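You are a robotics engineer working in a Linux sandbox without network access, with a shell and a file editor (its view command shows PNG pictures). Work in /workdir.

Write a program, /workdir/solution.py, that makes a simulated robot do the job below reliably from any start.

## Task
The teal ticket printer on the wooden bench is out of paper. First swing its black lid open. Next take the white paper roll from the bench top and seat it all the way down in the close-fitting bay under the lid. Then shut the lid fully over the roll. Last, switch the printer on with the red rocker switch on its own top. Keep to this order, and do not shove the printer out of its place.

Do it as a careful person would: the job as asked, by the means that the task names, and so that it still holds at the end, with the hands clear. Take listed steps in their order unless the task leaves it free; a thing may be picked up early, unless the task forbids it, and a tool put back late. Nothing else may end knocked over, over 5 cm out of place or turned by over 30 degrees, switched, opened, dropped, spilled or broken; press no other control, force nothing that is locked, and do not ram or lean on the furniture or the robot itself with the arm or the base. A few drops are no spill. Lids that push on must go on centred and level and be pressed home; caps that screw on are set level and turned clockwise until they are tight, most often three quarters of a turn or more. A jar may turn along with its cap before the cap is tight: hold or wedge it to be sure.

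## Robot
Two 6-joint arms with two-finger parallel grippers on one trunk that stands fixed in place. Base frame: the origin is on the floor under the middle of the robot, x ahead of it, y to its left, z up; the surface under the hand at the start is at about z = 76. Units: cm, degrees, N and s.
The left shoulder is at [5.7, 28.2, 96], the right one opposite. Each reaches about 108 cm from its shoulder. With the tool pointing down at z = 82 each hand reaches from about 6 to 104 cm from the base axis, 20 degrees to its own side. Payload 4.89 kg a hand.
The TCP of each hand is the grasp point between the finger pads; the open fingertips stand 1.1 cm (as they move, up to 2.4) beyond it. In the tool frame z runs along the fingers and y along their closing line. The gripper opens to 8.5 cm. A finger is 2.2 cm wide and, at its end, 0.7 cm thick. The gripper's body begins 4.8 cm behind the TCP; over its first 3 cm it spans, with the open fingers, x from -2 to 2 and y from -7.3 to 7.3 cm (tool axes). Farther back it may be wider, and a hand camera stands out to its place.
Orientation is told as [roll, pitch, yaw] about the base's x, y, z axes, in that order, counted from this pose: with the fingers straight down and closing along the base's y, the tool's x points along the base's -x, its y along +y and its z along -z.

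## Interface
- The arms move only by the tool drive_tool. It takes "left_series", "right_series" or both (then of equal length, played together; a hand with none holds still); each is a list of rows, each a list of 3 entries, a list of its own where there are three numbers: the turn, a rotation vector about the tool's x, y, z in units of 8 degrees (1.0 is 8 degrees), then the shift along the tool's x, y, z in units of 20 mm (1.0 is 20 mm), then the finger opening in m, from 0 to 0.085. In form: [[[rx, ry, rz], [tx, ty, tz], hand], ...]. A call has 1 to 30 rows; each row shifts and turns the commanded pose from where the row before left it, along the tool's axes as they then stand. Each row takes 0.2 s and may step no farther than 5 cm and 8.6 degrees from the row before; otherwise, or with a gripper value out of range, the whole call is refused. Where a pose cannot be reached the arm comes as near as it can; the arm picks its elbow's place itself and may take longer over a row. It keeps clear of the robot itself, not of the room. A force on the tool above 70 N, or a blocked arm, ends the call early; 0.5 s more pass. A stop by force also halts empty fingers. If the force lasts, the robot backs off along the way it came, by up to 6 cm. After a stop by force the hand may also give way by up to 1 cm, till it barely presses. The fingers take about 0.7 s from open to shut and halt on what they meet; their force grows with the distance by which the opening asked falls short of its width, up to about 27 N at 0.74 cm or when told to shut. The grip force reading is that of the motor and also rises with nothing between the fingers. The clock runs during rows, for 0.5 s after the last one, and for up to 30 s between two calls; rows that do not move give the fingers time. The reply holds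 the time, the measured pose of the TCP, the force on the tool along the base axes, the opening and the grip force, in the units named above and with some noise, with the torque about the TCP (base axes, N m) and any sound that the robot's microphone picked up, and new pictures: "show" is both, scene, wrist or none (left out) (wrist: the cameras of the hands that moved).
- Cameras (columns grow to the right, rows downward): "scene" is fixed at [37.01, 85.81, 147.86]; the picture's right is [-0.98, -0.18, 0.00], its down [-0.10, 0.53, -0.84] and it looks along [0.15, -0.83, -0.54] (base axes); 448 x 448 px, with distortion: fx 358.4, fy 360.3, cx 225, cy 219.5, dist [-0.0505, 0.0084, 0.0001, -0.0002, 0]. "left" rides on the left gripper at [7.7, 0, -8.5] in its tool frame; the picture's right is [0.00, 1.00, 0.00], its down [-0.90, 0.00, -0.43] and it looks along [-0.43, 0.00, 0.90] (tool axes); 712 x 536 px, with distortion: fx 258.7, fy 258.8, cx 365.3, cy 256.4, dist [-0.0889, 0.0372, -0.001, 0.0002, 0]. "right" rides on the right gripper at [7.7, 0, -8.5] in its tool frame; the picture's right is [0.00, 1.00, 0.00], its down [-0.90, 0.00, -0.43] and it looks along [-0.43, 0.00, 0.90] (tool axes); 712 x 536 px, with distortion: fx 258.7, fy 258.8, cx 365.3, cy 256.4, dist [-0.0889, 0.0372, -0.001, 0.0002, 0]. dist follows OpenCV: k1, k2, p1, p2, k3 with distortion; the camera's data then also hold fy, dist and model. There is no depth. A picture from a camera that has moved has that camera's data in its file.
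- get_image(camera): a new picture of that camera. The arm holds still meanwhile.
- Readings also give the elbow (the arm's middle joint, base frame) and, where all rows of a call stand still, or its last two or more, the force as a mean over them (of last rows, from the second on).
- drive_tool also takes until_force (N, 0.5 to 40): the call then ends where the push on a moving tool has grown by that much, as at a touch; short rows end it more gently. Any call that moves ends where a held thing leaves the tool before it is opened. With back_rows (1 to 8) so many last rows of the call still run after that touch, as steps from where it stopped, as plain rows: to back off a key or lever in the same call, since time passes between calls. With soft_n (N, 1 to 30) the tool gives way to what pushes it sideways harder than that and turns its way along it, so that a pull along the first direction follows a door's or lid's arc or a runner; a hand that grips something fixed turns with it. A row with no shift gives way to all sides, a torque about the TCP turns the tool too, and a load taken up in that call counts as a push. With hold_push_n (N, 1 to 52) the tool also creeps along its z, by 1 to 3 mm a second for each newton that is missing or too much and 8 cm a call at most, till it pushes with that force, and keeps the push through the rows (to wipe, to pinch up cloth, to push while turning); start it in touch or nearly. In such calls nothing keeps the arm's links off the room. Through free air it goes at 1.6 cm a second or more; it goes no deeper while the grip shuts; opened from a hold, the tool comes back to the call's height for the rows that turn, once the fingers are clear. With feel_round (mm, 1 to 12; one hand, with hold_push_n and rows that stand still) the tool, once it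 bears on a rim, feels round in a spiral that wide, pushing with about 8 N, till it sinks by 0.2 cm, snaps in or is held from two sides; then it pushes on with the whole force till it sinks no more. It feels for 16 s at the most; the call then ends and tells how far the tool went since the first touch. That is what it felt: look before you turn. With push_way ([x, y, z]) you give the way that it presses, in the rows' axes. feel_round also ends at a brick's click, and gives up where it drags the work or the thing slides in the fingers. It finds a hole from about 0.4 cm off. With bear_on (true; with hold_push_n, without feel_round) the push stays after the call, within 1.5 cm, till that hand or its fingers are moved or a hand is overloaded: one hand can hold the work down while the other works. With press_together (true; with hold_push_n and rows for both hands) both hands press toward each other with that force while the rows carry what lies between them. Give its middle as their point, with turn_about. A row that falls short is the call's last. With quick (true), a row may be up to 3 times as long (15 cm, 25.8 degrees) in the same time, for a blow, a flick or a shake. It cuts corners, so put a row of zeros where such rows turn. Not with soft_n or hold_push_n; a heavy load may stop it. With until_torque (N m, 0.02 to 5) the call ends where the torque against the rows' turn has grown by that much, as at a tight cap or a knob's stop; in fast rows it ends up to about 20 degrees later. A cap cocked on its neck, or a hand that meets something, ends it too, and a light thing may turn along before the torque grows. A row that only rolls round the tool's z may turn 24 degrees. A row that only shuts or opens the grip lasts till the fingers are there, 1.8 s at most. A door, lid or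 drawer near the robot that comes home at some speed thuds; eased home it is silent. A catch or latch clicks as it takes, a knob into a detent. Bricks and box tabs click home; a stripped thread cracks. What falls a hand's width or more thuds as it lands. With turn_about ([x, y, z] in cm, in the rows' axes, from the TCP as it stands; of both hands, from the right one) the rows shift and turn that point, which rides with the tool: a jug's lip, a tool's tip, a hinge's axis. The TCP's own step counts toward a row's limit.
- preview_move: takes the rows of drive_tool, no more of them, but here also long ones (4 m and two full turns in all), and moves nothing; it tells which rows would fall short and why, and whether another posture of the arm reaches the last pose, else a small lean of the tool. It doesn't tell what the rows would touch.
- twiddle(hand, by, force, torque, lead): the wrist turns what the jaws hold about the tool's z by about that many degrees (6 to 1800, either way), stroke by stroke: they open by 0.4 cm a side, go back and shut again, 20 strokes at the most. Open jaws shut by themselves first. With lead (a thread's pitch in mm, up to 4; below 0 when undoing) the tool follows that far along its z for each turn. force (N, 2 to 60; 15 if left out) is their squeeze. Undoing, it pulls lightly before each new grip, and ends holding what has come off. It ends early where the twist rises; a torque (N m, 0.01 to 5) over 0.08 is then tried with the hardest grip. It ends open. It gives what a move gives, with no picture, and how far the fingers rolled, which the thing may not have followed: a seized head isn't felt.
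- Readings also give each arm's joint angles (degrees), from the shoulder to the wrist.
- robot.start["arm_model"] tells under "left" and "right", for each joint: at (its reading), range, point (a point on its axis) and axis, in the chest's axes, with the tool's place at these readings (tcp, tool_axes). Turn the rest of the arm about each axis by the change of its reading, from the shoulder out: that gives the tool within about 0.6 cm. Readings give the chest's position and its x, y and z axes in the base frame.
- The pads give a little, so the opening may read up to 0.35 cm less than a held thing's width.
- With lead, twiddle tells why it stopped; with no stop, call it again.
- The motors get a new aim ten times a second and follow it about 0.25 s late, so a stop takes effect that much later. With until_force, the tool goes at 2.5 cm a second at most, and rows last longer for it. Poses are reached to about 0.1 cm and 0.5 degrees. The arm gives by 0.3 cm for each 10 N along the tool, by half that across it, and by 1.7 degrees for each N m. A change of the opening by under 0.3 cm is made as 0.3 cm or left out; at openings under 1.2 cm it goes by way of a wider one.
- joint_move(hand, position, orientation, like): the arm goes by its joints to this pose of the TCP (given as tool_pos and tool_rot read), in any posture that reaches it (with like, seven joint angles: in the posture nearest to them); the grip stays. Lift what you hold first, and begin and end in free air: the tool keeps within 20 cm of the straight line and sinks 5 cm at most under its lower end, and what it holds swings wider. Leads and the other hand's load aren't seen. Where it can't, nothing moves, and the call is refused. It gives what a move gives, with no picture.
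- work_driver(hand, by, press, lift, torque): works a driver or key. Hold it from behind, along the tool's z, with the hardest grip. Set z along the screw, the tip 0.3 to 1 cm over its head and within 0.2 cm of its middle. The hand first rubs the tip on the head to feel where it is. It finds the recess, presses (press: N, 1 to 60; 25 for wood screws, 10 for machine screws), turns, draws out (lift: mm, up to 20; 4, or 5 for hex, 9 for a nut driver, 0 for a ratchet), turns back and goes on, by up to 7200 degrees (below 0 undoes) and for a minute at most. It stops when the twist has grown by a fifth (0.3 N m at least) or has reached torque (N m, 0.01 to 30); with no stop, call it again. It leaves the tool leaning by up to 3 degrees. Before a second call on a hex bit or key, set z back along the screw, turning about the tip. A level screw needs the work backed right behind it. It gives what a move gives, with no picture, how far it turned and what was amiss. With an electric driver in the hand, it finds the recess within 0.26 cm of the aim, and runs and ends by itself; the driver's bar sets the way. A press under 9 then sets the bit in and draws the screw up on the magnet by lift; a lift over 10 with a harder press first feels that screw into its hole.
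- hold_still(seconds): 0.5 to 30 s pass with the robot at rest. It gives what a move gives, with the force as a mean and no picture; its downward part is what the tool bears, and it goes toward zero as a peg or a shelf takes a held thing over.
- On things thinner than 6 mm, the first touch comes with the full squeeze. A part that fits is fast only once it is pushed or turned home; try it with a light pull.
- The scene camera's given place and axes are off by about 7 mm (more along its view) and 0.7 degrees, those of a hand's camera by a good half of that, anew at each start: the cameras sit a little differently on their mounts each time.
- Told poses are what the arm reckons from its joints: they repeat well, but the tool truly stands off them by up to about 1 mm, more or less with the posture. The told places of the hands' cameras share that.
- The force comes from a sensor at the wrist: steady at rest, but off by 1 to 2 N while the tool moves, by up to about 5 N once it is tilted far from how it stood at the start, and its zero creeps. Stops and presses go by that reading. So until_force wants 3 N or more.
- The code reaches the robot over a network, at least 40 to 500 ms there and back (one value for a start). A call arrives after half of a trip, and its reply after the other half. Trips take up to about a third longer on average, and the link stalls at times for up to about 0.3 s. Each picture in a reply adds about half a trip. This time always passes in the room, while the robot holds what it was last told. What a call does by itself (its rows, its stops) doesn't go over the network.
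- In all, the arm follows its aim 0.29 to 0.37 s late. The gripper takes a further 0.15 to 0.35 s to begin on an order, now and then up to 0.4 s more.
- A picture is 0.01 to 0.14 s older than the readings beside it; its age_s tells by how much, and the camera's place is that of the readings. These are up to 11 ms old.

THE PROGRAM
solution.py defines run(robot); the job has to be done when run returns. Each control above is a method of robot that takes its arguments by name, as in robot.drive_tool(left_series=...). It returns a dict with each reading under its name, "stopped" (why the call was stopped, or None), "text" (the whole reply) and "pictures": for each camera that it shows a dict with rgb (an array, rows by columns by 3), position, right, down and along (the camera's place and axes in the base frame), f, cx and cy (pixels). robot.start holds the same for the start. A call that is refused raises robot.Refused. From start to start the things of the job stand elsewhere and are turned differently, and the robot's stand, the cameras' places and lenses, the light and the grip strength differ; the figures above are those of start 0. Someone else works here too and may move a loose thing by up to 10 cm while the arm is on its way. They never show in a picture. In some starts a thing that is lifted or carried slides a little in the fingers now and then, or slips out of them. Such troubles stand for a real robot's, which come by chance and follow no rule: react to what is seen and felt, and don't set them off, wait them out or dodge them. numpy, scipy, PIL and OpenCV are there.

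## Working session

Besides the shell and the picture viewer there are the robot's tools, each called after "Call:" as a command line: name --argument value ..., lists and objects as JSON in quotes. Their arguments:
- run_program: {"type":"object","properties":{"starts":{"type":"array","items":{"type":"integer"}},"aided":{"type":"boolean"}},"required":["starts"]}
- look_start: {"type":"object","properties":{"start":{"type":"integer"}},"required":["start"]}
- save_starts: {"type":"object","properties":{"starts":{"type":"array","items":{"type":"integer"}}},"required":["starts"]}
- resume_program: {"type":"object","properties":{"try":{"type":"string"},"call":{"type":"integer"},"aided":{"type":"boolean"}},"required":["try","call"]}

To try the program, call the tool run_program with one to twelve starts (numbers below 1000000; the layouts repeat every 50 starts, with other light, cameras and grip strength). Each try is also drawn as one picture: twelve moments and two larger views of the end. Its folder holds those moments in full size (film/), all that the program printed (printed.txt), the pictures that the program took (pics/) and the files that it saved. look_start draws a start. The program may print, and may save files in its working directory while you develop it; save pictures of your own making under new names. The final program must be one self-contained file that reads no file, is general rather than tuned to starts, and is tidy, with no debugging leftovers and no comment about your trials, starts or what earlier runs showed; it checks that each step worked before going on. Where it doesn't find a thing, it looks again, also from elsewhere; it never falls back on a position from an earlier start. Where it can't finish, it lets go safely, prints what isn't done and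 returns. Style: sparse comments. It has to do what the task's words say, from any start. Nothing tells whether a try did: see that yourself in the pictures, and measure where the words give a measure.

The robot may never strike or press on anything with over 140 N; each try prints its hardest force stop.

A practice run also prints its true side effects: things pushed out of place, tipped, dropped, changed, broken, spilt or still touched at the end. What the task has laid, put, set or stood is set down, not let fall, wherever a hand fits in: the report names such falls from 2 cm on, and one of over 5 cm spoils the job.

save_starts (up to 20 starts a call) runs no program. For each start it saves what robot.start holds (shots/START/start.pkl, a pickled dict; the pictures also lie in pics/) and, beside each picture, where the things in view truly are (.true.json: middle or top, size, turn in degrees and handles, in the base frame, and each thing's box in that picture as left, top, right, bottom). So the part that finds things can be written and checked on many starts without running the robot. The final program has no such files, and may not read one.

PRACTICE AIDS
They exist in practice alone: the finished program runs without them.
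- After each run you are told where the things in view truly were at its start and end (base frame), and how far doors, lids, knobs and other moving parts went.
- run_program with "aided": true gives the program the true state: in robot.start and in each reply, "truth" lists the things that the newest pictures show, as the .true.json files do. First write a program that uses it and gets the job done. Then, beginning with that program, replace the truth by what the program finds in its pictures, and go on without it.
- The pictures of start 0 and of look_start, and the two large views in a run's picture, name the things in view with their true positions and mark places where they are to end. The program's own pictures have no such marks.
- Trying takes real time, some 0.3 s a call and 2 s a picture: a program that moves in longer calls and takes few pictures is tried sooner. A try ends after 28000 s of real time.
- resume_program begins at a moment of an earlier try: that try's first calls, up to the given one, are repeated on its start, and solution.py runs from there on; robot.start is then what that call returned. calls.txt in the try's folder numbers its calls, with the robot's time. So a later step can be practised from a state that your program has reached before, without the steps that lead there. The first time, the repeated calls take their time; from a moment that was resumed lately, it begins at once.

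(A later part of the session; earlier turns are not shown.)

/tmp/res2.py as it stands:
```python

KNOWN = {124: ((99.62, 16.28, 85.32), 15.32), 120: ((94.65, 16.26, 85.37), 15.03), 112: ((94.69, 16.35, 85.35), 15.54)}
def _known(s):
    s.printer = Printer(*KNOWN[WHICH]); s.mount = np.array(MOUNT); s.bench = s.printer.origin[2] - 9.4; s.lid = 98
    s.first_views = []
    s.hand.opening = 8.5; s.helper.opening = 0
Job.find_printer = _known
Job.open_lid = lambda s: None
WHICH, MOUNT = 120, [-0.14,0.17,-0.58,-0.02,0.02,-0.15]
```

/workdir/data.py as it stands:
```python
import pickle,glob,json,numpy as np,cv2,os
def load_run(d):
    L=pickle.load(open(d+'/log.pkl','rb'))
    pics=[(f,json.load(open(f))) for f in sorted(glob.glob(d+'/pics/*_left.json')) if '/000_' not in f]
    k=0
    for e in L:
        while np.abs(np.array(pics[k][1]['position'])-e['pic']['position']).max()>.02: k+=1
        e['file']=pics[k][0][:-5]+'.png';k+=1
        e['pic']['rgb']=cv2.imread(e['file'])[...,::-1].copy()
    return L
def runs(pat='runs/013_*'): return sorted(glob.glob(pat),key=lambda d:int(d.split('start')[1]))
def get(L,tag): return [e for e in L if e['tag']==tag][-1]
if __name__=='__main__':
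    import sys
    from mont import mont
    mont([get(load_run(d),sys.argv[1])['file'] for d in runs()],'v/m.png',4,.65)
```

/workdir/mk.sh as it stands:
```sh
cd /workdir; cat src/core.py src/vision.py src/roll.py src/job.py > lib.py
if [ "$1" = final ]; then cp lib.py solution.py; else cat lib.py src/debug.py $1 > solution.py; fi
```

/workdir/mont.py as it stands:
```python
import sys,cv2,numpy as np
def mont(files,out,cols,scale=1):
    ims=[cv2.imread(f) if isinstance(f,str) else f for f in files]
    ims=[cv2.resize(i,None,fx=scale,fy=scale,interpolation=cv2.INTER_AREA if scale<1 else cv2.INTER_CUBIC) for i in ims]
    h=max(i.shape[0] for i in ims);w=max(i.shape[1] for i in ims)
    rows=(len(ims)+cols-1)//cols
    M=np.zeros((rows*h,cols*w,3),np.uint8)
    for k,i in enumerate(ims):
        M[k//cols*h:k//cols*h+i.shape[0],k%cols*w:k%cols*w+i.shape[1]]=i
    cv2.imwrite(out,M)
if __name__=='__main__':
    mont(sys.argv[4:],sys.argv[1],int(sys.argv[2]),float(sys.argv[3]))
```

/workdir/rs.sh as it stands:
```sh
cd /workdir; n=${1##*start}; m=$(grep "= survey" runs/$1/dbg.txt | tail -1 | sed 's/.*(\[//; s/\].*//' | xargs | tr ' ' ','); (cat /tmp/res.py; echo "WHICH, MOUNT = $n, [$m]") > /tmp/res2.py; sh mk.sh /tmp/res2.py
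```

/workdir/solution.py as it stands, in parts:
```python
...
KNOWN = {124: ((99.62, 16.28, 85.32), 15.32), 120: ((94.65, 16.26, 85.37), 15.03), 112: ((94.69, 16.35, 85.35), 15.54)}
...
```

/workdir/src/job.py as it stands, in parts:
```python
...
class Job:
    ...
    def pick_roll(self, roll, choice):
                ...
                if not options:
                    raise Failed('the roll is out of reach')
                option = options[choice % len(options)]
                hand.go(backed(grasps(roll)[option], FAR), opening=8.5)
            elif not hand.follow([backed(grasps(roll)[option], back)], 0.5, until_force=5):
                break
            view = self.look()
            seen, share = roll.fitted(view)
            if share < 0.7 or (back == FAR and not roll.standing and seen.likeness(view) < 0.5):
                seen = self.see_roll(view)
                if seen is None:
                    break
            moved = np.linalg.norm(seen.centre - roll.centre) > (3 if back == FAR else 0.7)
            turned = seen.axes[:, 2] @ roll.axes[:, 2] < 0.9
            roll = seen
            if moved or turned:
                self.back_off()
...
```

```bash
cd /workdir && grep -v "^= spot_roll (0, None)" runs/028_start120/dbg.txt | sed "s/{'printer lid'.*'ticket roll': //; s/, 'printer switch'.*//" | cut -c1-130 | head -50; python -c "
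from data import *
from mont import mont
A=load_run('runs/028_start120')
P=[e for e in A if e['tag'].startswith('pick_roll')]
mont([e['file'] for e in P[:6]],'v/m.png',3,.7)
"
```

```text
  l 130.7 load_roll p=[80.17, 12.36, 98.37] F=[0.1, 1.3, -0.2] w=8.51 e=[ 0.01 -0.01  0.  ]   
  r 132.4 views_around<find_roll p=[48.05, -11.98, 155.97] F=[2.0, -0.5, -2.2] w=0.0 e=[ 0.05  0.02 -0.03]   
= spot_roll (0.59, Roll[85.05  5.26 79.37][-0. -0.  1.]) 
= find_roll Roll[85.05  5.26 79.37][-0. -0.  1.] 
  l 137.3 pick_roll<load_roll p=[72.27, 2.96, 93.88] F=[1.4, 3.5, -1.8] w=8.51 e=[ 0.04 -0.02 -0.02]   
PIC 0 pick_roll<load_roll ([82.9, 10.8, 88.3], 4)
= fit (Roll[85.23  5.3  79.37][-0.  0.  1.], 0.19)
= spot_roll (0.56, Roll[108.86  37.23  79.36][-0.  0. -1.]) 
= pick_roll False 
  l 140.8 jaws<back_off p=[72.27, 2.97, 93.88] F=[1.1, 3.5, -1.3] w=8.51 e=[0.   0.01 0.  ]   
  l 143.1 back_off<load_roll p=[70.22, 2.62, 95.94] F=[0.7, 3.4, -1.8] w=8.51 e=[ 0.01  0.02 -0.03]   
PIC 1 load_roll ([82.9, 10.8, 88.3], 4)
  l 150.1 inspect<load_roll p=[80.15, 12.4, 103.43] F=[0.5, 1.1, -1.5] w=8.51 e=[-0.01  0.03  0.06]   
PIC 2 inspect<load_roll ([82.9, 10.8, 88.3], 4)
= track 0.93 Printer[94.7  16.25 85.37] 14.90
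= inspect 99 
= is_seated False 
  l 154.9 load_roll p=[80.27, 12.34, 98.36] F=[0.2, 1.2, 0.1] w=8.51 e=[ 0.07 -0.06 -0.01]   
= spot_roll (0.40, Roll[93.52 39.26 79.37][ 0. -0.  1.]) 
= spot_roll (0.55, Roll[108.96  37.11  79.38][-0.  0. -1.]) 
= spot_roll (1.00, Roll[82.94 10.93 88.2 ][-0.  0.  1.]) 
= find_roll Roll[82.94 10.93 88.2 ][-0.  0.  1.] 
  l 161.8 pick_roll<load_roll p=[75.19, 9.13, 107.38] F=[0.2, 1.5, -1.1] w=8.51 e=[-0.05 -0.02 -0.03]   
PIC 3 pick_roll<load_roll ([82.9, 10.8, 88.3], 4)
= fit (Roll[83.05 10.99 88.21][0. 0. 1.], 0.86)
  l 168.2 pick_roll<load_roll p=[80.37, 10.37, 96.65] F=[-0.5, 1.6, -0.4] w=8.51 e=[0.08 0.02 0.1 ] 5  
PIC 4 pick_roll<load_roll ([82.9, 10.8, 88.3], 4)
= fit (Roll[82.89 10.99 88.29][ 0. -0.  1.], 0.62)
= spot_roll (0.55, Roll[82.93 11.02 88.23][ 0. -0.  1.]) 
  l 172.2 pick_roll<load_roll p=[82.66, 11.01, 91.21] F=[0.3, 1.2, -0.3] w=8.51 e=[0.03 0.05 0.08] 5  
PIC 5 pick_roll<load_roll ([82.9, 10.8, 88.3], 4)
= fit (Roll[82.82 10.92 88.35][ 0. -0.  1.], 0.62)
= spot_roll (0.41, Roll[82.98 11.02 88.27][-0. -0.  1.]) 
= spot_roll (0.22, Roll[ 93.11 -10.42  79.38][ 0. -0. -1.]) 
= pick_roll False 
  l 174.8 jaws<back_off p=[82.66, 11.01, 91.22] F=[0.2, 1.5, -0.4] w=8.51 e=[0.03 0.05 0.09]   
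  l 177.2 back_off<load_roll p=[80.45, 10.6, 96.03] F=[0.3, 1.4, -1.3] w=8.51 e=[-0.04  0.08  0.06]   
PIC 6 load_roll ([82.9, 10.8, 88.3], 4)
  l 184.2 inspect<load_roll p=[80.27, 12.4, 103.42] F=[0.4, 1.5, -0.8] w=8.51 e=[0.07 0.   0.05]   
PIC 7 inspect<load_roll ([82.9, 10.8, 88.3], 4)
= track 0.92 Printer[94.69 16.27 85.37] 15.03
= inspect 99 
= is_seated False 
  l 188.9 load_roll p=[80.24, 12.31, 98.4] F=[-0.4, 1.5, 0.0] w=8.51 e=[ 0.03 -0.07  0.03]   
= spot_roll (0.55, Roll[82.94 11.03 88.24][-0.  0.  1.]) 
= spot_roll (0.52, Roll[113.1    6.61  79.17][0.72 0.7  0.  ]) 
= spot_roll (1.00, Roll[82.96 10.95 88.2 ][-0.  0.  1.]) 
= find_roll Roll[82.96 10.95 88.2 ][-0.  0.  1.] 
  l 194.1 pick_roll<load_roll p=[78.65, 17.69, 107.42] F=[0.0, 2.5, -0.4] w=8.51 e=[0.   0.11 0.01]   
PIC 8 pick_roll<load_roll ([82.9, 10.8, 88.3], 4)
```

View /workdir/v/m.png

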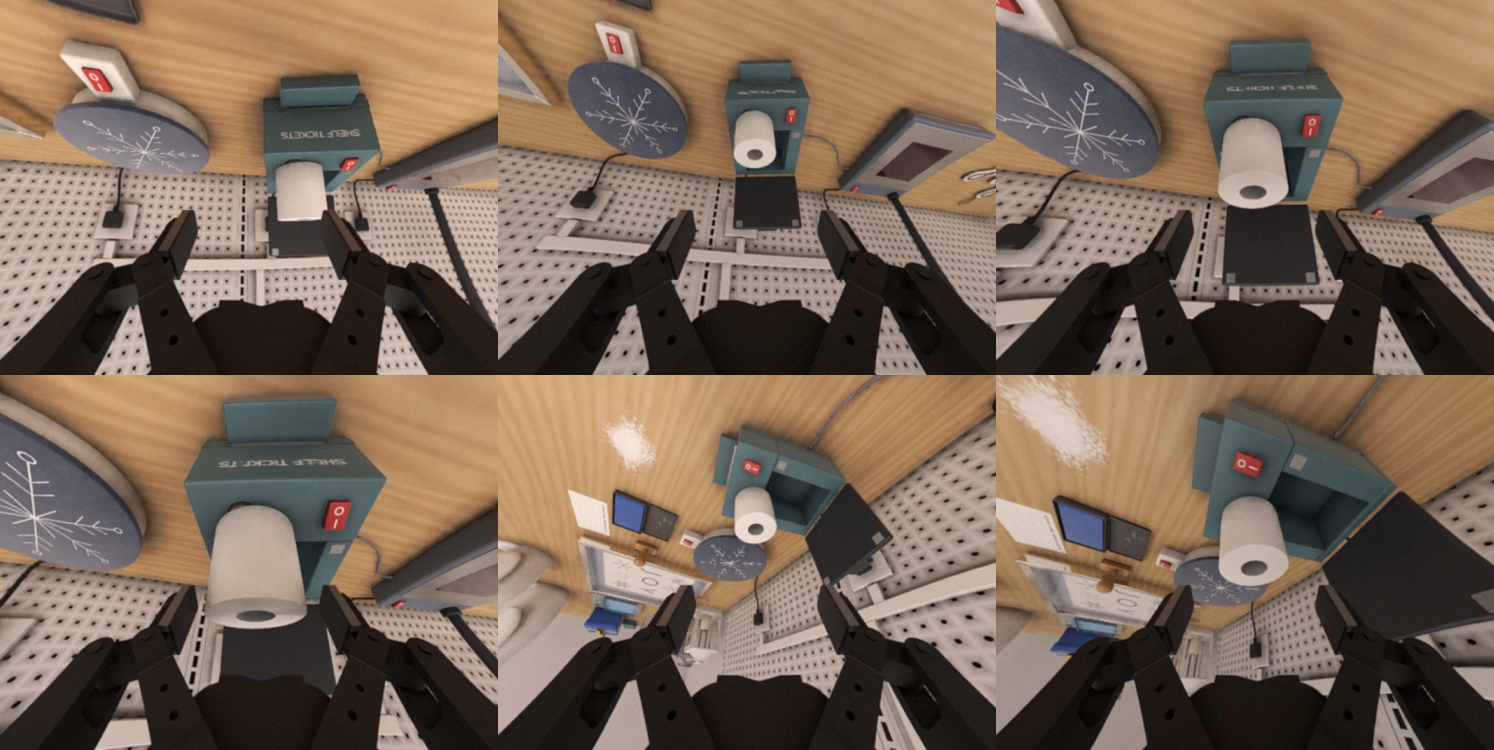

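```bash
cd /workdir && sed -i 's/if share < 0.7 or (back == FAR/if share < 0.55 or (back == FAR/' src/job.py && grep -h "^= fit" runs/02[4-8]*/dbg.txt | sed 's/.*, //; s/)//' | sort -n | uniq -c | head -30 | xargs; sh rs.sh 026_start120
```

```text
1 0.11 2 0.12 1 0.16 1 0.17 1 0.19 1 0.20 1 0.22 2 0.24 1 0.27 1 0.32 1 0.33 1 0.36 1 0.37 2 0.41 1 0.50 1 0.51 1 0.54 1 0.57 1 0.58 2 0.59 2 0.60 3 0.62 1 0.63 3 0.65 5 0.66 1 0.67 1 0.68 1 0.69 1 0.70 1 0.71
```

Call:
resume_program --try "026_start120" --call 83 --aided true

```text
start 120: the program ran to its end; ended at 284 s after 100 calls; force stops 0; side effects: none; picture: runs/029_start120/film.png
truly, at the start (base frame, cm): printer lid middle [88.8, 14.6, 85.4], turned to -0.0 degrees (shut 0.0, open 100.0); ticket roll middle [40.9, -30.1, 79.4], turned -8.0 degrees; printer switch middle [79.0, 16.1, 85.0], turned to 9.0 degrees (shut 9.0, open -9.0); stock card middle [52.5, -20.0, 76.0], turned -87.0 degrees; rubber stamp middle [67.0, -24.5, 79.9], turned 0.0 degrees
truly, at the end (base frame, cm): printer lid middle [88.9, 14.6, 85.4], turned to -0.0 degrees (shut 0.0, open 100.0); ticket roll middle [88.1, 14.4, 80.6], turned -85.0 degrees; printer switch middle [79.1, 16.1, 85.0], turned to -9.0 degrees (shut 9.0, open -9.0); print key middle [81.0, 9.4, 84.9], slid to -0.0 (shut 0.0, open 0.2); ticket printer middle [84.7, 13.5, 80.4], turned -75.0 degrees; ticket printer plug middle [108.8, 13.5, 90.0], turned -90.0 degrees; ticket printer cord middle [102.5, 13.0, 80.8]; data cable middle [90.4, 32.3, 76.5]; turntable switch middle [76.9, -13.0, 78.8], turned to 9.0 degrees (shut 9.0, open -9.0); turntable plate middle [90.0, -13.0, 80.0], turned to -0.0 degrees (shut 0.0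, open 360.0); display turntable middle [87.5, -13.0, 77.7], turned -90.0 degrees; ink pad middle [65.0, -13.0, 76.8], turned -90.0 degrees; price checker plug middle [108.8, 41.0, 90.0], turned -90.0 degrees; price checker switch middle [99.2, 45.5, 80.7], turned to 9.0 degrees (shut 9.0, open -9.0)
truly, parts that move: printer lid turns from 0 (shut) to 100 (open) degrees: -0 at the start, -0 to 100 on the way, -0 at the end; printer switch turns from 9 (shut) to -9 (open) degrees: 9 at the start, -9 to 9 on the way, -9 at the end; turntable switch turns from 9 (shut) to -9 (open) degrees: 9 at the start, 9 to 9 on the way, 9 at the end; turntable plate turns from 0 (shut) to 360 (open) degrees: -0 at the start, -0 to -0 on the way, -0 at the end; price checker switch turns from 9 (shut) to -9 (open) degrees: 9 at the start, 9 to 9 on the way, 9 at the end; print key slides from 0 (shut) to 2 (open) mm: 0.2 at the start, -0 to 0.4 on the way, -0 at the end
The roll is seated, the lid shut and the printer on.
```

```bash
cd /workdir && sh mk.sh && grep -c "fault injection\|KNOWN" solution.py; cp -r src src_bak_029
```

```text
0
```

Call:
run_program --starts '[125,126,127,128,129,130,131,132,133,135,136,137]'

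```text
start 125: the program ran to its end; ended at 171 s after 126 calls; force stops 0; side effects: none; picture: runs/030_start125/film.png
truly, at the start (base frame, cm): printer lid middle [93.8, 19.6, 85.4], turned to -0.0 degrees (shut 0.0, open 100.0); ticket roll middle [47.5, 5.4, 79.4], turned -44.0 degrees; printer switch middle [84.0, 21.1, 85.0], turned to 9.0 degrees (shut 9.0, open -9.0); stock card middle [57.5, -15.0, 76.0], turned -87.0 degrees; ink pad middle [70.0, -8.0, 76.8], turned -90.0 degrees; rubber stamp middle [72.0, -19.5, 79.9], turned 0.0 degrees; turntable switch middle [81.9, -8.0, 78.8], turned to 9.0 degrees (shut 9.0, open -9.0)
truly, at the end (base frame, cm): printer lid middle [93.8, 19.7, 85.4], turned to -0.0 degrees (shut 0.0, open 100.0); ticket roll middle [93.2, 19.3, 80.6], turned -77.0 degrees; printer switch middle [84.1, 21.1, 85.0], turned to -9.0 degrees (shut 9.0, open -9.0); print key middle [86.0, 14.4, 84.9], slid to -0.0 (shut 0.0, open 0.2); ticket printer middle [89.7, 18.6, 80.4], turned -74.0 degrees; ticket printer plug middle [113.8, 18.5, 90.0], turned -90.0 degrees; ticket printer cord middle [107.5, 18.1, 80.8]; data cable middle [95.4, 37.4, 76.5]; turntable switch middle [81.9, -8.0, 78.8], turned to 9.0 degrees (shut 9.0, open -9.0); turntable plate middle [95.0, -8.0, 80.0], turned to -0.0 degrees (shut 0.0, open 360.0); display turntable middle [92.5, -8.0, 77.7], turned -90.0 degrees; ink pad middle [70.0, -8.0, 76.8], turned -90.0 degrees; price checker plug middle [113.8, 46.0, 90.0], turned -90.0 degrees; price checker switch middle [104.2, 50.5, 80.7], turned to 9.0 degrees (shut 9.0, open -9.0)
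truly, parts that move: printer lid turns from 0 (shut) to 100 (open) degrees: -0 at the start, -0 to 98.5 on the way, -0 at the end; printer switch turns from 9 (shut) to -9 (open) degrees: 9 at the start, -9 to 9 on the way, -9 at the end; turntable switch turns from 9 (shut) to -9 (open) degrees: 9 at the start, 9 to 9 on the way, 9 at the end; print key slides from 0 (shut) to 2 (open) mm: -0 at the start, -0 to -0 on the way, -0 at the end; turntable plate turns from 0 (shut) to 360 (open) degrees: -0 at the start, -0 to -0 on the way, -0 at the end; price checker switch turns from 9 (shut) to -9 (open) degrees: 9 at the start, 9 to 9 on the way, 9 at the end
The roll is seated, the lid shut and the printer on.

start 126: the program ran to its end; ended at 176 s after 135 calls; force stops 0; side effects: none; picture: runs/030_start126/film.png
truly, at the start (base frame, cm): printer lid middle [93.8, 9.6, 85.4], turned to -0.0 degrees (shut 0.0, open 100.0); ticket roll middle [43.4, -7.9, 79.4], turned -27.0 degrees; printer switch middle [84.0, 11.1, 85.0], turned to 9.0 degrees (shut 9.0, open -9.0); stock card middle [57.5, -25.0, 76.0], turned -87.0 degrees; ink pad middle [70.0, -18.0, 76.8], turned -90.0 degrees; rubber stamp middle [72.0, -29.5, 79.9], turned 0.0 degrees; turntable switch middle [81.9, -18.0, 78.8], turned to 9.0 degrees (shut 9.0, open -9.0)
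truly, at the end (base frame, cm): printer lid middle [93.9, 9.8, 85.4], turned to -0.0 degrees (shut 0.0, open 100.0); ticket roll middle [93.2, 9.5, 80.6], turned -48.0 degrees; printer switch middle [84.1, 11.2, 85.0], turned to -9.0 degrees (shut 9.0, open -9.0); print key middle [86.0, 4.4, 84.9], slid to -0.0 (shut 0.0, open 0.2); ticket printer middle [89.7, 8.6, 80.4], turned -74.0 degrees; ticket printer plug middle [113.8, 8.5, 90.0], turned -90.0 degrees; ticket printer cord middle [107.5, 8.2, 80.8]; data cable middle [95.4, 27.4, 76.5]; turntable switch middle [81.9, -18.0, 78.8], turned to 9.0 degrees (shut 9.0, open -9.0); turntable plate middle [95.0, -18.0, 80.0], turned to -0.0 degrees (shut 0.0, open 360.0); display turntable middle [92.5, -18.0, 77.7], turned -90.0 degrees; ink pad middle [70.0, -18.0, 76.8], turned -90.0 degrees; price checker plug middle [113.8, 36.0, 90.0], turned -90.0 degrees; price checker switch middle [104.2, 40.5, 80.7], turned to 9.0 degrees (shut 9.0, open -9.0)
truly, parts that move: printer lid turns from 0 (shut) to 100 (open) degrees: -0 at the start, -0 to 100 on the way, -0 at the end; printer switch turns from 9 (shut) to -9 (open) degrees: 9 at the start, -9 to 9 on the way, -9 at the end; turntable switch turns from 9 (shut) to -9 (open) degrees: 9 at the start, 9 to 9 on the way, 9 at the end; print key slides from 0 (shut) to 2 (open) mm: -0 at the start, -0 to -0 on the way, -0 at the end; turntable plate turns from 0 (shut) to 360 (open) degrees: -0 at the start, -0 to -0 on the way, -0 at the end; price checker switch turns from 9 (shut) to -9 (open) degrees: 9 at the start, 9 to 9 on the way, 9 at the end; left cupboard door turns from 0 (shut) to 100 (open) degrees: 0 at the start, 0 to 0 on the way, 0 at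 the end; top right bench drawer slides from 0 (shut) to 420 (open) mm: 0 at the start, 0 to 0 on the way, 0 at the end
The roll is seated, the lid shut and the printer on.

start 127: the program ran to its end; ended at 206 s after 129 calls; force stops 0; side effects: none; picture: runs/030_start127/film.png
truly, at the start (base frame, cm): printer lid middle [93.8, 9.6, 85.4], turned to -0.0 degrees (shut 0.0, open 100.0); ticket roll middle [39.1, -29.7, 79.4], turned 70.0 degrees; printer switch middle [84.0, 11.1, 85.0], turned to 9.0 degrees (shut 9.0, open -9.0); stock card middle [57.5, -25.0, 76.0], turned -87.0 degrees; rubber stamp middle [72.0, -29.5, 79.9], turned 0.0 degrees; small glitter penguin middle [39.1, -55.0, 88.6], turned -90.0 degrees; ink pad middle [70.0, -18.0, 76.8], turned -90.0 degrees
truly, at the end (base frame, cm): printer lid middle [94.0, 9.6, 85.4], turned to -0.0 degrees (shut 0.0, open 100.0); ticket roll middle [93.4, 9.4, 80.6], turned 59.0 degrees; printer switch middle [84.2, 11.2, 85.0], turned to -9.0 degrees (shut 9.0, open -9.0); print key middle [86.0, 4.4, 84.9], slid to -0.0 (shut 0.0, open 0.2); ticket printer middle [89.8, 8.5, 80.4], turned -75.0 degrees; ticket printer plug middle [113.8, 8.5, 90.0], turned -90.0 degrees; ticket printer cord middle [107.5, 8.0, 80.8]; data cable middle [95.5, 27.3, 76.5]; turntable switch middle [81.9, -18.0, 78.8], turned to 9.0 degrees (shut 9.0, open -9.0); turntable plate middle [95.0, -18.0, 80.0], turned to -0.0 degrees (shut 0.0, open 360.0); display turntable middle [92.5, -18.0, 77.7], turned -90.0 degrees; ink pad middle [70.0, -18.0, 76.8], turned -90.0 degrees; price checker plug middle [113.8, 36.0, 90.0], turned -90.0 degrees; price checker switch middle [104.2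, 40.5, 80.7], turned to 9.0 degrees (shut 9.0, open -9.0)
truly, parts that move: printer lid turns from 0 (shut) to 100 (open) degrees: -0 at the start, -0 to 100 on the way, -0 at the end; printer switch turns from 9 (shut) to -9 (open) degrees: 9 at the start, -9 to 9 on the way, -9 at the end; print key slides from 0 (shut) to 2 (open) mm: -0 at the start, -0 to -0 on the way, -0 at the end; turntable switch turns from 9 (shut) to -9 (open) degrees: 9 at the start, 9 to 9 on the way, 9 at the end; turntable plate turns from 0 (shut) to 360 (open) degrees: -0 at the start, -0 to -0 on the way, -0 at the end; price checker switch turns from 9 (shut) to -9 (open) degrees: 9 at the start, 9 to 9 on the way, 9 at the end
The roll is seated, the lid shut and the printer on.

start 128: the program ran to its end; ended at 178 s after 128 calls; force stops 0; side effects: none; picture: runs/030_start128/film.png
truly, at the start (base frame, cm): printer lid middle [93.8, 19.6, 85.4], turned to -0.0 degrees (shut 0.0, open 100.0); ticket roll middle [47.5, -19.8, 79.4], turned -96.0 degrees; printer switch middle [84.0, 21.1, 85.0], turned to 9.0 degrees (shut 9.0, open -9.0); stock card middle [57.5, -15.0, 76.0], turned -87.0 degrees
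truly, at the end (base frame, cm): printer lid middle [93.8, 19.7, 85.4], turned to -0.0 degrees (shut 0.0, open 100.0); ticket roll middle [93.1, 19.4, 80.6], turned -114.0 degrees; printer switch middle [84.1, 21.2, 85.0], turned to -9.0 degrees (shut 9.0, open -9.0); print key middle [86.0, 14.4, 84.9], slid to -0.0 (shut 0.0, open 0.2); ticket printer middle [89.7, 18.6, 80.4], turned -74.0 degrees; ticket printer plug middle [113.8, 18.5, 90.0], turned -90.0 degrees; ticket printer cord middle [107.5, 18.1, 80.8]; data cable middle [95.4, 37.4, 76.5]; turntable switch middle [81.9, -8.0, 78.8], turned to 9.0 degrees (shut 9.0, open -9.0); turntable plate middle [95.0, -8.0, 80.0], turned to -0.0 degrees (shut 0.0, open 360.0); display turntable middle [92.5, -8.0, 77.7], turned -90.0 degrees; ink pad middle [70.0, -8.0, 76.8], turned -90.0 degrees; price checker plug middle [113.8, 46.0, 90.0], turned -90.0 degrees; price checker switch middle [104.2, 50.5, 80.7], turned to 9.0 degrees (shut 9.0, open -9.0)
truly, parts that move: printer lid turns from 0 (shut) to 100 (open) degrees: -0 at the start, -0 to 98.1 on the way, -0 at the end; printer switch turns from 9 (shut) to -9 (open) degrees: 9 at the start, -9 to 9 on the way, -9 at the end; print key slides from 0 (shut) to 2 (open) mm: -0 at the start, -0 to -0 on the way, -0 at the end; turntable switch turns from 9 (shut) to -9 (open) degrees: 9 at the start, 9 to 9 on the way, 9 at the end; turntable plate turns from 0 (shut) to 360 (open) degrees: -0 at the start, -0 to -0 on the way, -0 at the end; price checker switch turns from 9 (shut) to -9 (open) degrees: 9 at the start, 9 to 9 on the way, 9 at the end
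The roll is seated, the lid shut and the printer on.

start 129: the program ran to its end; ended at 203 s after 126 calls; force stops 0; side effects: none; picture: runs/030_start129/film.png
truly, at the start (base frame, cm): printer lid middle [88.8, 19.6, 85.4], turned to -0.0 degrees (shut 0.0, open 100.0); ticket roll middle [40.5, -21.7, 79.4], turned -131.0 degrees; printer switch middle [79.0, 21.1, 85.0], turned to 9.0 degrees (shut 9.0, open -9.0); rubber stamp middle [67.0, -19.5, 79.9], turned 0.0 degrees; stock card middle [52.5, -15.0, 76.0], turned -87.0 degrees; ink pad middle [65.0, -8.0, 76.8], turned -90.0 degrees; turntable switch middle [76.9, -8.0, 78.8], turned to 9.0 degrees (shut 9.0, open -9.0); print key middle [80.9, 14.3, 84.9], slid to -0.0 (shut 0.0, open 0.2); ticket printer middle [84.6, 18.5, 80.4], turned -75.0 degrees; price checker middle [88.5, 59.7, 99.5], turned -90.0 degrees; data cable middle [90.4, 37.3, 76.5]
truly, at the end (base frame, cm): printer lid middle [88.8, 19.6, 85.4], turned to -0.0 degrees (shut 0.0, open 100.0); ticket roll middle [88.1, 19.3, 80.6], turned -138.0 degrees; printer switch middle [79.1, 21.1, 85.0], turned to -9.0 degrees (shut 9.0, open -9.0); print key middle [80.9, 14.3, 84.9], slid to -0.0 (shut 0.0, open 0.2); ticket printer middle [84.7, 18.5, 80.4], turned -75.0 degrees; ticket printer plug middle [108.8, 18.5, 90.0], turned -90.0 degrees; ticket printer cord middle [102.4, 18.0, 80.9]; data cable middle [90.4, 37.3, 76.5]; turntable switch middle [76.9, -8.0, 78.8], turned to 9.0 degrees (shut 9.0, open -9.0); turntable plate middle [90.0, -8.0, 80.0], turned to -0.0 degrees (shut 0.0, open 360.0); display turntable middle [87.5, -8.0, 77.7], turned -90.0 degrees; ink pad middle [65.0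, -8.0, 76.8], turned -90.0 degrees; price checker plug middle [108.8, 46.0, 90.0], turned -90.0 degrees; price checker switch middle [99.2, 50.5, 80.7], turned to 9.0 degrees (shut 9.0, open -9.0)
truly, parts that move: printer lid turns from 0 (shut) to 100 (open) degrees: -0 at the start, -0 to 99.1 on the way, -0 at the end; printer switch turns from 9 (shut) to -9 (open) degrees: 9 at the start, -9 to 9 on the way, -9 at the end; turntable switch turns from 9 (shut) to -9 (open) degrees: 9 at the start, 9 to 9 on the way, 9 at the end; print key slides from 0 (shut) to 2 (open) mm: -0 at the start, -0 to -0 on the way, -0 at the end; turntable plate turns from 0 (shut) to 360 (open) degrees: -0 at the start, -0 to -0 on the way, -0 at the end; price checker switch turns from 9 (shut) to -9 (open) degrees: 9 at the start, 9 to 9 on the way, 9 at the end
The roll is seated, the lid shut and the printer on.

start 130: the program ran to its end; ended at 186 s after 128 calls; force stops 0; side effects: none; picture: runs/030_start130/film.png
truly, at the start (base frame, cm): printer lid middle [88.8, 19.6, 85.4], turned to -0.0 degrees (shut 0.0, open 100.0); ticket roll middle [34.6, -23.5, 79.4], turned -33.0 degrees; printer switch middle [79.0, 21.1, 85.0], turned to 9.0 degrees (shut 9.0, open -9.0); stock card middle [52.5, -15.0, 76.0], turned -87.0 degrees; ink pad middle [65.0, -8.0, 76.8], turned -90.0 degrees; rubber stamp middle [67.0, -19.5, 79.9], turned 0.0 degrees
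truly, at the end (base frame, cm): printer lid middle [88.9, 19.7, 85.4], turned to -0.0 degrees (shut 0.0, open 100.0); ticket roll middle [88.2, 19.5, 80.6], turned -45.0 degrees; printer switch middle [79.1, 21.1, 85.0], turned to -9.0 degrees (shut 9.0, open -9.0); print key middle [81.0, 14.4, 84.9], slid to -0.0 (shut 0.0, open 0.2); ticket printer middle [84.7, 18.5, 80.4], turned -74.0 degrees; ticket printer plug middle [108.8, 18.5, 90.0], turned -90.0 degrees; ticket printer cord middle [102.5, 18.1, 80.8]; data cable middle [90.4, 37.3, 76.5]; turntable switch middle [76.9, -8.0, 78.8], turned to 9.0 degrees (shut 9.0, open -9.0); turntable plate middle [90.0, -8.0, 80.0], turned to -0.0 degrees (shut 0.0, open 360.0); display turntable middle [87.5, -8.0, 77.7], turned -90.0 degrees; ink pad middle [65.0, -8.0, 76.8], turned -90.0 degrees; price checker plug middle [108.8, 46.0, 90.0], turned -90.0 degrees; price checker switch middle [99.2, 50.5, 80.7], turned to 9.0 degrees (shut 9.0, open -9.0)
truly, parts that move: printer lid turns from 0 (shut) to 100 (open) degrees: -0 at the start, -0 to 100 on the way, -0 at the end; printer switch turns from 9 (shut) to -9 (open) degrees: 9 at the start, -9 to 9 on the way, -9 at the end; print key slides from 0 (shut) to 2 (open) mm: -0 at the start, -0 to -0 on the way, -0 at the end; turntable switch turns from 9 (shut) to -9 (open) degrees: 9 at the start, 9 to 9 on the way, 9 at the end; turntable plate turns from 0 (shut) to 360 (open) degrees: -0 at the start, -0 to -0 on the way, -0 at the end; price checker switch turns from 9 (shut) to -9 (open) degrees: 9 at the start, 9 to 9 on the way, 9 at the end
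The roll is seated, the lid shut and the printer on.

start 131: the program ran to its end; ended at 208 s after 124 calls; force stops 0; side effects: none; picture: runs/030_start131/film.png
truly, at the start (base frame, cm): printer lid middle [88.8, 14.6, 85.4], turned to -0.0 degrees (shut 0.0, open 100.0); ticket roll middle [45.4, -9.1, 79.4], turned -153.0 degrees; printer switch middle [79.0, 16.1, 85.0], turned to 9.0 degrees (shut 9.0, open -9.0); ink pad middle [65.0, -13.0, 76.8], turned -90.0 degrees; stock card middle [52.5, -20.0, 76.0], turned -87.0 degrees; rubber stamp middle [67.0, -24.5, 79.9], turned 0.0 degrees; turntable switch middle [76.9, -13.0, 78.8], turned to 9.0 degrees (shut 9.0, open -9.0); print key middle [80.9, 9.4, 84.9], slid to -0.0 (shut 0.0, open 0.2)
truly, at the end (base frame, cm): printer lid middle [88.9, 14.7, 85.4], turned to -0.0 degrees (shut 0.0, open 100.0); ticket roll middle [88.2, 14.5, 80.6], turned -175.0 degrees; printer switch middle [79.1, 16.1, 85.0], turned to -9.0 degrees (shut 9.0, open -9.0); print key middle [81.0, 9.4, 84.9], slid to -0.0 (shut 0.0, open 0.2); ticket printer middle [84.7, 13.5, 80.4], turned -75.0 degrees; ticket printer plug middle [108.8, 13.5, 90.0], turned -90.0 degrees; ticket printer cord middle [102.5, 13.0, 80.8]; data cable middle [90.4, 32.3, 76.5]; turntable switch middle [76.9, -13.0, 78.8], turned to 9.0 degrees (shut 9.0, open -9.0); turntable plate middle [90.0, -13.0, 80.0], turned to -0.0 degrees (shut 0.0, open 360.0); display turntable middle [87.5, -13.0, 77.7], turned -90.0 degrees; ink pad middle [65.0, -13.0, 76.8], turned -90.0 degrees; price checker plug middle [108.8, 41.0, 90.0], turned -90.0 degrees; price checker switch middle [99.2, 45.5, 80.7], turned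 to 9.0 degrees (shut 9.0, open -9.0)
truly, parts that move: printer lid turns from 0 (shut) to 100 (open) degrees: -0 at the start, -0 to 100 on the way, -0 at the end; printer switch turns from 9 (shut) to -9 (open) degrees: 9 at the start, -9 to 9 on the way, -9 at the end; turntable switch turns from 9 (shut) to -9 (open) degrees: 9 at the start, 9 to 9 on the way, 9 at the end; print key slides from 0 (shut) to 2 (open) mm: -0 at the start, -0 to -0 on the way, -0 at the end; turntable plate turns from 0 (shut) to 360 (open) degrees: -0 at the start, -0 to -0 on the way, -0 at the end; price checker switch turns from 9 (shut) to -9 (open) degrees: 9 at the start, 9 to 9 on the way, 9 at the end
The roll is seated, the lid shut and the printer on.

start 132: the program ran to its end; ended at 185 s after 128 calls; force stops 0; side effects: none; picture: runs/030_start132/film.png
truly, at the start (base frame, cm): printer lid middle [88.8, 14.6, 85.4], turned to -0.0 degrees (shut 0.0, open 100.0); ticket roll middle [30.1, -9.1, 79.4], turned 60.0 degrees; printer switch middle [79.0, 16.1, 85.0], turned to 9.0 degrees (shut 9.0, open -9.0); rubber stamp middle [67.0, -24.5, 79.9], turned 0.0 degrees; stock card middle [52.5, -20.0, 76.0], turned -87.0 degrees; ink pad middle [65.0, -13.0, 76.8], turned -90.0 degrees; turntable switch middle [76.9, -13.0, 78.8], turned to 9.0 degrees (shut 9.0, open -9.0); print key middle [80.9, 9.3, 84.9], slid to -0.0 (shut 0.0, open 0.2)
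truly, at the end (base frame, cm): printer lid middle [88.8, 14.6, 85.4], turned to -0.0 degrees (shut 0.0, open 100.0); ticket roll middle [88.0, 14.4, 80.6], turned 50.0 degrees; printer switch middle [79.1, 16.1, 85.0], turned to -9.0 degrees (shut 9.0, open -9.0); print key middle [80.9, 9.4, 84.9], slid to -0.0 (shut 0.0, open 0.2); ticket printer middle [84.7, 13.5, 80.4], turned -75.0 degrees; ticket printer plug middle [108.8, 13.5, 90.0], turned -90.0 degrees; ticket printer cord middle [102.4, 13.0, 80.9]; data cable middle [90.4, 32.3, 76.5]; turntable switch middle [76.9, -13.0, 78.8], turned to 9.0 degrees (shut 9.0, open -9.0); turntable plate middle [90.0, -13.0, 80.0], turned to -0.0 degrees (shut 0.0, open 360.0); display turntable middle [87.5, -13.0, 77.7], turned -90.0 degrees; ink pad middle [65.0, -13.0, 76.8], turned -90.0 degrees; price checker plug middle [108.8, 41.0, 90.0], turned -90.0 degrees; price checker switch middle [99.2, 45.5, 80.7], turned to 9.0 degrees (shut 9.0, open -9.0)
truly, parts that move: printer lid turns from 0 (shut) to 100 (open) degrees: -0 at the start, -0 to 99 on the way, -0 at the end; printer switch turns from 9 (shut) to -9 (open) degrees: 9 at the start, -9 to 9 on the way, -9 at the end; turntable switch turns from 9 (shut) to -9 (open) degrees: 9 at the start, 9 to 9 on the way, 9 at the end; print key slides from 0 (shut) to 2 (open) mm: -0 at the start, -0 to -0 on the way, -0 at the end; turntable plate turns from 0 (shut) to 360 (open) degrees: -0 at the start, -0 to -0 on the way, -0 at the end; price checker switch turns from 9 (shut) to -9 (open) degrees: 9 at the start, 9 to 9 on the way, 9 at the end
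The roll is seated, the lid shut and the printer on.

start 133: the program ran to its end; ended at 182 s after 125 calls; force stops 0; side effects: none; picture: runs/030_start133/film.png
truly, at the start (base frame, cm): printer lid middle [88.8, 24.6, 85.4], turned to -0.0 degrees (shut 0.0, open 100.0); ticket roll middle [27.7, -24.7, 79.4], turned -41.0 degrees; printer switch middle [79.0, 26.1, 85.0], turned to 9.0 degrees (shut 9.0, open -9.0); rubber stamp middle [67.0, -14.5, 79.9], turned 0.0 degrees; stock card middle [52.5, -10.0, 76.0], turned -87.0 degrees; ink pad middle [65.0, -3.0, 76.8], turned -90.0 degrees; turntable switch middle [76.9, -3.0, 78.8], turned to 9.0 degrees (shut 9.0, open -9.0); print key middle [80.9, 19.3, 84.9], slid to -0.0 (shut 0.0, open 0.2); framed joy sign middle [73.6, -37.0, 77.5], turned -90.0 degrees; small glitter penguin middle [34.1, -40.0, 88.6], turned -90.0 degrees
truly, at the end (base frame, cm): printer lid middle [88.9, 24.9, 85.4], turned to -0.0 degrees (shut 0.0, open 100.0); ticket roll middle [88.0, 24.6, 80.6], turned -42.0 degrees; printer switch middle [79.1, 26.2, 85.0], turned to -9.0 degrees (shut 9.0, open -9.0); print key middle [81.1, 19.4, 84.9], slid to -0.0 (shut 0.0, open 0.2); ticket printer middle [84.7, 23.7, 80.4], turned -73.0 degrees; ticket printer plug middle [108.8, 23.5, 90.0], turned -90.0 degrees; ticket printer cord middle [102.5, 23.3, 80.8]; data cable middle [90.3, 42.4, 76.5]; turntable switch middle [76.9, -3.0, 78.8], turned to 9.0 degrees (shut 9.0, open -9.0); turntable plate middle [90.0, -3.0, 80.0], turned to -0.0 degrees (shut 0.0, open 360.0); display turntable middle [87.5, -3.0, 77.7], turned -90.0 degrees; ink pad middle [65.0, -3.0, 76.8], turned -90.0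 degrees; price checker plug middle [108.8, 51.0, 90.0], turned -90.0 degrees; price checker switch middle [99.2, 55.5, 80.7], turned to 9.0 degrees (shut 9.0, open -9.0)
truly, parts that move: printer lid turns from 0 (shut) to 100 (open) degrees: -0 at the start, -0 to 100 on the way, -0 at the end; printer switch turns from 9 (shut) to -9 (open) degrees: 9 at the start, -9 to 9 on the way, -9 at the end; turntable switch turns from 9 (shut) to -9 (open) degrees: 9 at the start, 9 to 9 on the way, 9 at the end; print key slides from 0 (shut) to 2 (open) mm: -0 at the start, -0 to -0 on the way, -0 at the end; turntable plate turns from 0 (shut) to 360 (open) degrees: -0 at the start, -0 to -0 on the way, -0 at the end; price checker switch turns from 9 (shut) to -9 (open) degrees: 9 at the start, 9 to 9 on the way, 9 at the end; right cupboard door turns from 0 (shut) to 100 (open) degrees: 0 at the start, 0 to 0 on the way, 0 at the end
The roll is seated, the lid shut and the printer on.

start 135: the program ran to its end; ended at 188 s after 122 calls; force stops 0; side effects: none; picture: runs/030_start135/film.png
truly, at the start (base frame, cm): printer lid middle [88.8, 14.6, 85.4], turned to -0.0 degrees (shut 0.0, open 100.0); ticket roll middle [31.6, -33.3, 79.4], turned -117.0 degrees; printer roll bay top [88.4, 14.5, 77.2], turned -75.0 degrees; printer switch middle [79.0, 16.1, 85.0], turned to 9.0 degrees (shut 9.0, open -9.0); stock card middle [52.5, -20.0, 76.0], turned -87.0 degrees; rubber stamp middle [67.0, -24.5, 79.9], turned 0.0 degrees; ink pad middle [65.0, -13.0, 76.8], turned -90.0 degrees; small glitter penguin middle [34.1, -50.0, 88.6], turned -90.0 degrees; turntable switch middle [76.9, -13.0, 78.8], turned to 9.0 degrees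 (shut 9.0, open -9.0); print key middle [80.9, 9.3, 84.9], slid to -0.0 (shut 0.0, open 0.2)
truly, at the end (base frame, cm): printer lid middle [88.8, 14.6, 85.4], turned to -0.0 degrees (shut 0.0, open 100.0); ticket roll middle [88.0, 14.4, 80.6], turned -120.0 degrees; printer switch middle [79.1, 16.1, 85.0], turned to -9.0 degrees (shut 9.0, open -9.0); print key middle [80.9, 9.4, 84.9], slid to -0.0 (shut 0.0, open 0.2); ticket printer middle [84.7, 13.5, 80.4], turned -75.0 degrees; ticket printer plug middle [108.8, 13.5, 90.0], turned -90.0 degrees; ticket printer cord middle [102.5, 13.0, 80.8]; data cable middle [90.4, 32.3, 76.5]; turntable switch middle [76.9, -13.0, 78.8], turned to 9.0 degrees (shut 9.0, open -9.0); turntable plate middle [90.0, -13.0, 80.0], turned to -0.0 degrees (shut 0.0, open 360.0); display turntable middle [87.5, -13.0, 77.7], turned -90.0 degrees; ink pad middle [65.0, -13.0, 76.8], turned -90.0 degrees; price checker plug middle [108.8, 41.0, 90.0], turned -90.0 degrees; price checker switch middle [99.2, 45.5, 80.7], turned to 9.0 degrees (shut 9.0, open -9.0)
truly, parts that move: printer lid turns from 0 (shut) to 100 (open) degrees: -0 at the start, -0 to 100 on the way, -0 at the end; printer switch turns from 9 (shut) to -9 (open) degrees: 9 at the start, -9 to 9 on the way, -9 at the end; turntable switch turns from 9 (shut) to -9 (open) degrees: 9 at the start, 9 to 9 on the way, 9 at the end; print key slides from 0 (shut) to 2 (open) mm: -0 at the start, -0 to -0 on the way, -0 at the end; turntable plate turns from 0 (shut) to 360 (open) degrees: -0 at the start, -0 to -0 on the way, -0 at the end; price checker switch turns from 9 (shut) to -9 (open) degrees: 9 at the start, 9 to 9 on the way, 9 at the end
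The roll is seated, the lid shut and the printer on.

start 136: the program ran to its end; ended at 177 s after 126 calls; force stops 0; side effects: none; picture: runs/030_start136/film.png
truly, at the start (base frame, cm): printer lid middle [93.8, 9.6, 85.4], turned to -0.0 degrees (shut 0.0, open 100.0); ticket roll middle [34.1, -11.5, 79.4], turned -80.0 degrees; printer switch middle [84.0, 11.1, 85.0], turned to 9.0 degrees (shut 9.0, open -9.0); stock card middle [57.5, -25.0, 76.0], turned -87.0 degrees; ink pad middle [70.0, -18.0, 76.8], turned -90.0 degrees; rubber stamp middle [72.0, -29.5, 79.9], turned 0.0 degrees; small glitter penguin middle [39.1, -55.0, 88.6], turned -90.0 degrees
truly, at the end (base frame, cm): printer lid middle [93.9, 9.6, 85.4], turned to -0.0 degrees (shut 0.0, open 100.0); ticket roll middle [93.2, 9.3, 80.6], turned -93.0 degrees; printer switch middle [84.1, 11.1, 85.0], turned to -9.0 degrees (shut 9.0, open -9.0); print key middle [85.9, 4.4, 84.9], slid to -0.0 (shut 0.0, open 0.2); ticket printer middle [89.7, 8.5, 80.4], turned -75.0 degrees; ticket printer plug middle [113.8, 8.5, 90.0], turned -90.0 degrees; ticket printer cord middle [107.5, 8.0, 80.8]; data cable middle [95.4, 27.3, 76.5]; turntable switch middle [81.9, -18.0, 78.8], turned to 9.0 degrees (shut 9.0, open -9.0); turntable plate middle [95.0, -18.0, 80.0], turned to -0.0 degrees (shut 0.0, open 360.0); display turntable middle [92.5, -18.0, 77.7], turned -90.0 degrees; ink pad middle [70.0, -18.0, 76.8], turned -90.0 degrees; price checker plug middle [113.8, 36.0, 90.0], turned -90.0 degrees; price checker switch middle [104.2, 40.5, 80.7], turned to 9.0 degrees (shut 9.0, open -9.0)
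truly, parts that move: printer lid turns from 0 (shut) to 100 (open) degrees: -0 at the start, -0 to 100 on the way, -0 at the end; printer switch turns from 9 (shut) to -9 (open) degrees: 9 at the start, -9 to 9 on the way, -9 at the end; print key slides from 0 (shut) to 2 (open) mm: -0 at the start, -0 to -0 on the way, -0 at the end; turntable switch turns from 9 (shut) to -9 (open) degrees: 9 at the start, 9 to 9 on the way, 9 at the end; turntable plate turns from 0 (shut) to 360 (open) degrees: -0 at the start, -0 to -0 on the way, -0 at the end; price checker switch turns from 9 (shut) to -9 (open) degrees: 9 at the start, 9 to 9 on the way, 9 at the end; left cupboard door turns from 0 (shut) to 100 (open) degrees: 0 at the start, 0 to 0 on the way, 0 at the end
The roll is seated, the lid shut and the printer on.

start 137: the program ran to its end; ended at 209 s after 127 calls; force stops 0; side effects: none; picture: runs/030_start137/film.png
truly, at the start (base frame, cm): printer lid middle [93.8, 14.6, 85.4], turned to -0.0 degrees (shut 0.0, open 100.0); ticket roll middle [46.0, -28.8, 79.4], turned 19.0 degrees; printer switch middle [84.0, 16.1, 85.0], turned to 9.0 degrees (shut 9.0, open -9.0); stock card middle [57.5, -20.0, 76.0], turned -87.0 degrees; rubber stamp middle [72.0, -24.5, 79.9], turned 0.0 degrees; small glitter penguin middle [39.1, -50.0, 88.6], turned -90.0 degrees; ink pad middle [70.0, -13.0, 76.8], turned -90.0 degrees; print key middle [85.9, 9.3, 84.9], slid to -0.0 (shut 0.0, open 0.2)
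truly, at the end (base frame, cm): printer lid middle [93.9, 14.7, 85.4], turned to -0.0 degrees (shut 0.0, open 100.0); ticket roll middle [93.1, 14.5, 80.6], turned 6.0 degrees; printer switch middle [84.2, 16.2, 85.0], turned to -9.0 degrees (shut 9.0, open -9.0); print key middle [86.0, 9.4, 84.9], slid to -0.0 (shut 0.0, open 0.2); ticket printer middle [89.7, 13.5, 80.4], turned -75.0 degrees; ticket printer plug middle [113.8, 13.5, 90.0], turned -90.0 degrees; ticket printer cord middle [107.5, 13.1, 80.8]; data cable middle [95.4, 32.3, 76.5]; turntable switch middle [81.9, -13.0, 78.8], turned to 9.0 degrees (shut 9.0, open -9.0); turntable plate middle [95.0, -13.0, 80.0], turned to -0.0 degrees (shut 0.0, open 360.0); display turntable middle [92.5, -13.0, 77.7], turned -90.0 degrees; ink pad middle [70.0, -13.0, 76.8], turned -90.0 degrees; price checker plug middle [113.8, 41.0, 90.0], turned -90.0 degrees; price checker switch middle [104.2, 45.5, 80.7], turned to 9.0 degrees (shut 9.0, open -9.0)
truly, parts that move: printer lid turns from 0 (shut) to 100 (open) degrees: -0 at the start, -0 to 100 on the way, -0 at the end; printer switch turns from 9 (shut) to -9 (open) degrees: 9 at the start, -9 to 9 on the way, -9 at the end; print key slides from 0 (shut) to 2 (open) mm: -0 at the start, -0 to -0 on the way, -0 at the end; turntable switch turns from 9 (shut) to -9 (open) degrees: 9 at the start, 9 to 9 on the way, 9 at the end; turntable plate turns from 0 (shut) to 360 (open) degrees: -0 at the start, -0 to -0 on the way, -0 at the end; price checker switch turns from 9 (shut) to -9 (open) degrees: 9 at the start, 9 to 9 on the way, 9 at the end
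The roll is seated, the lid shut and the printer on.
```

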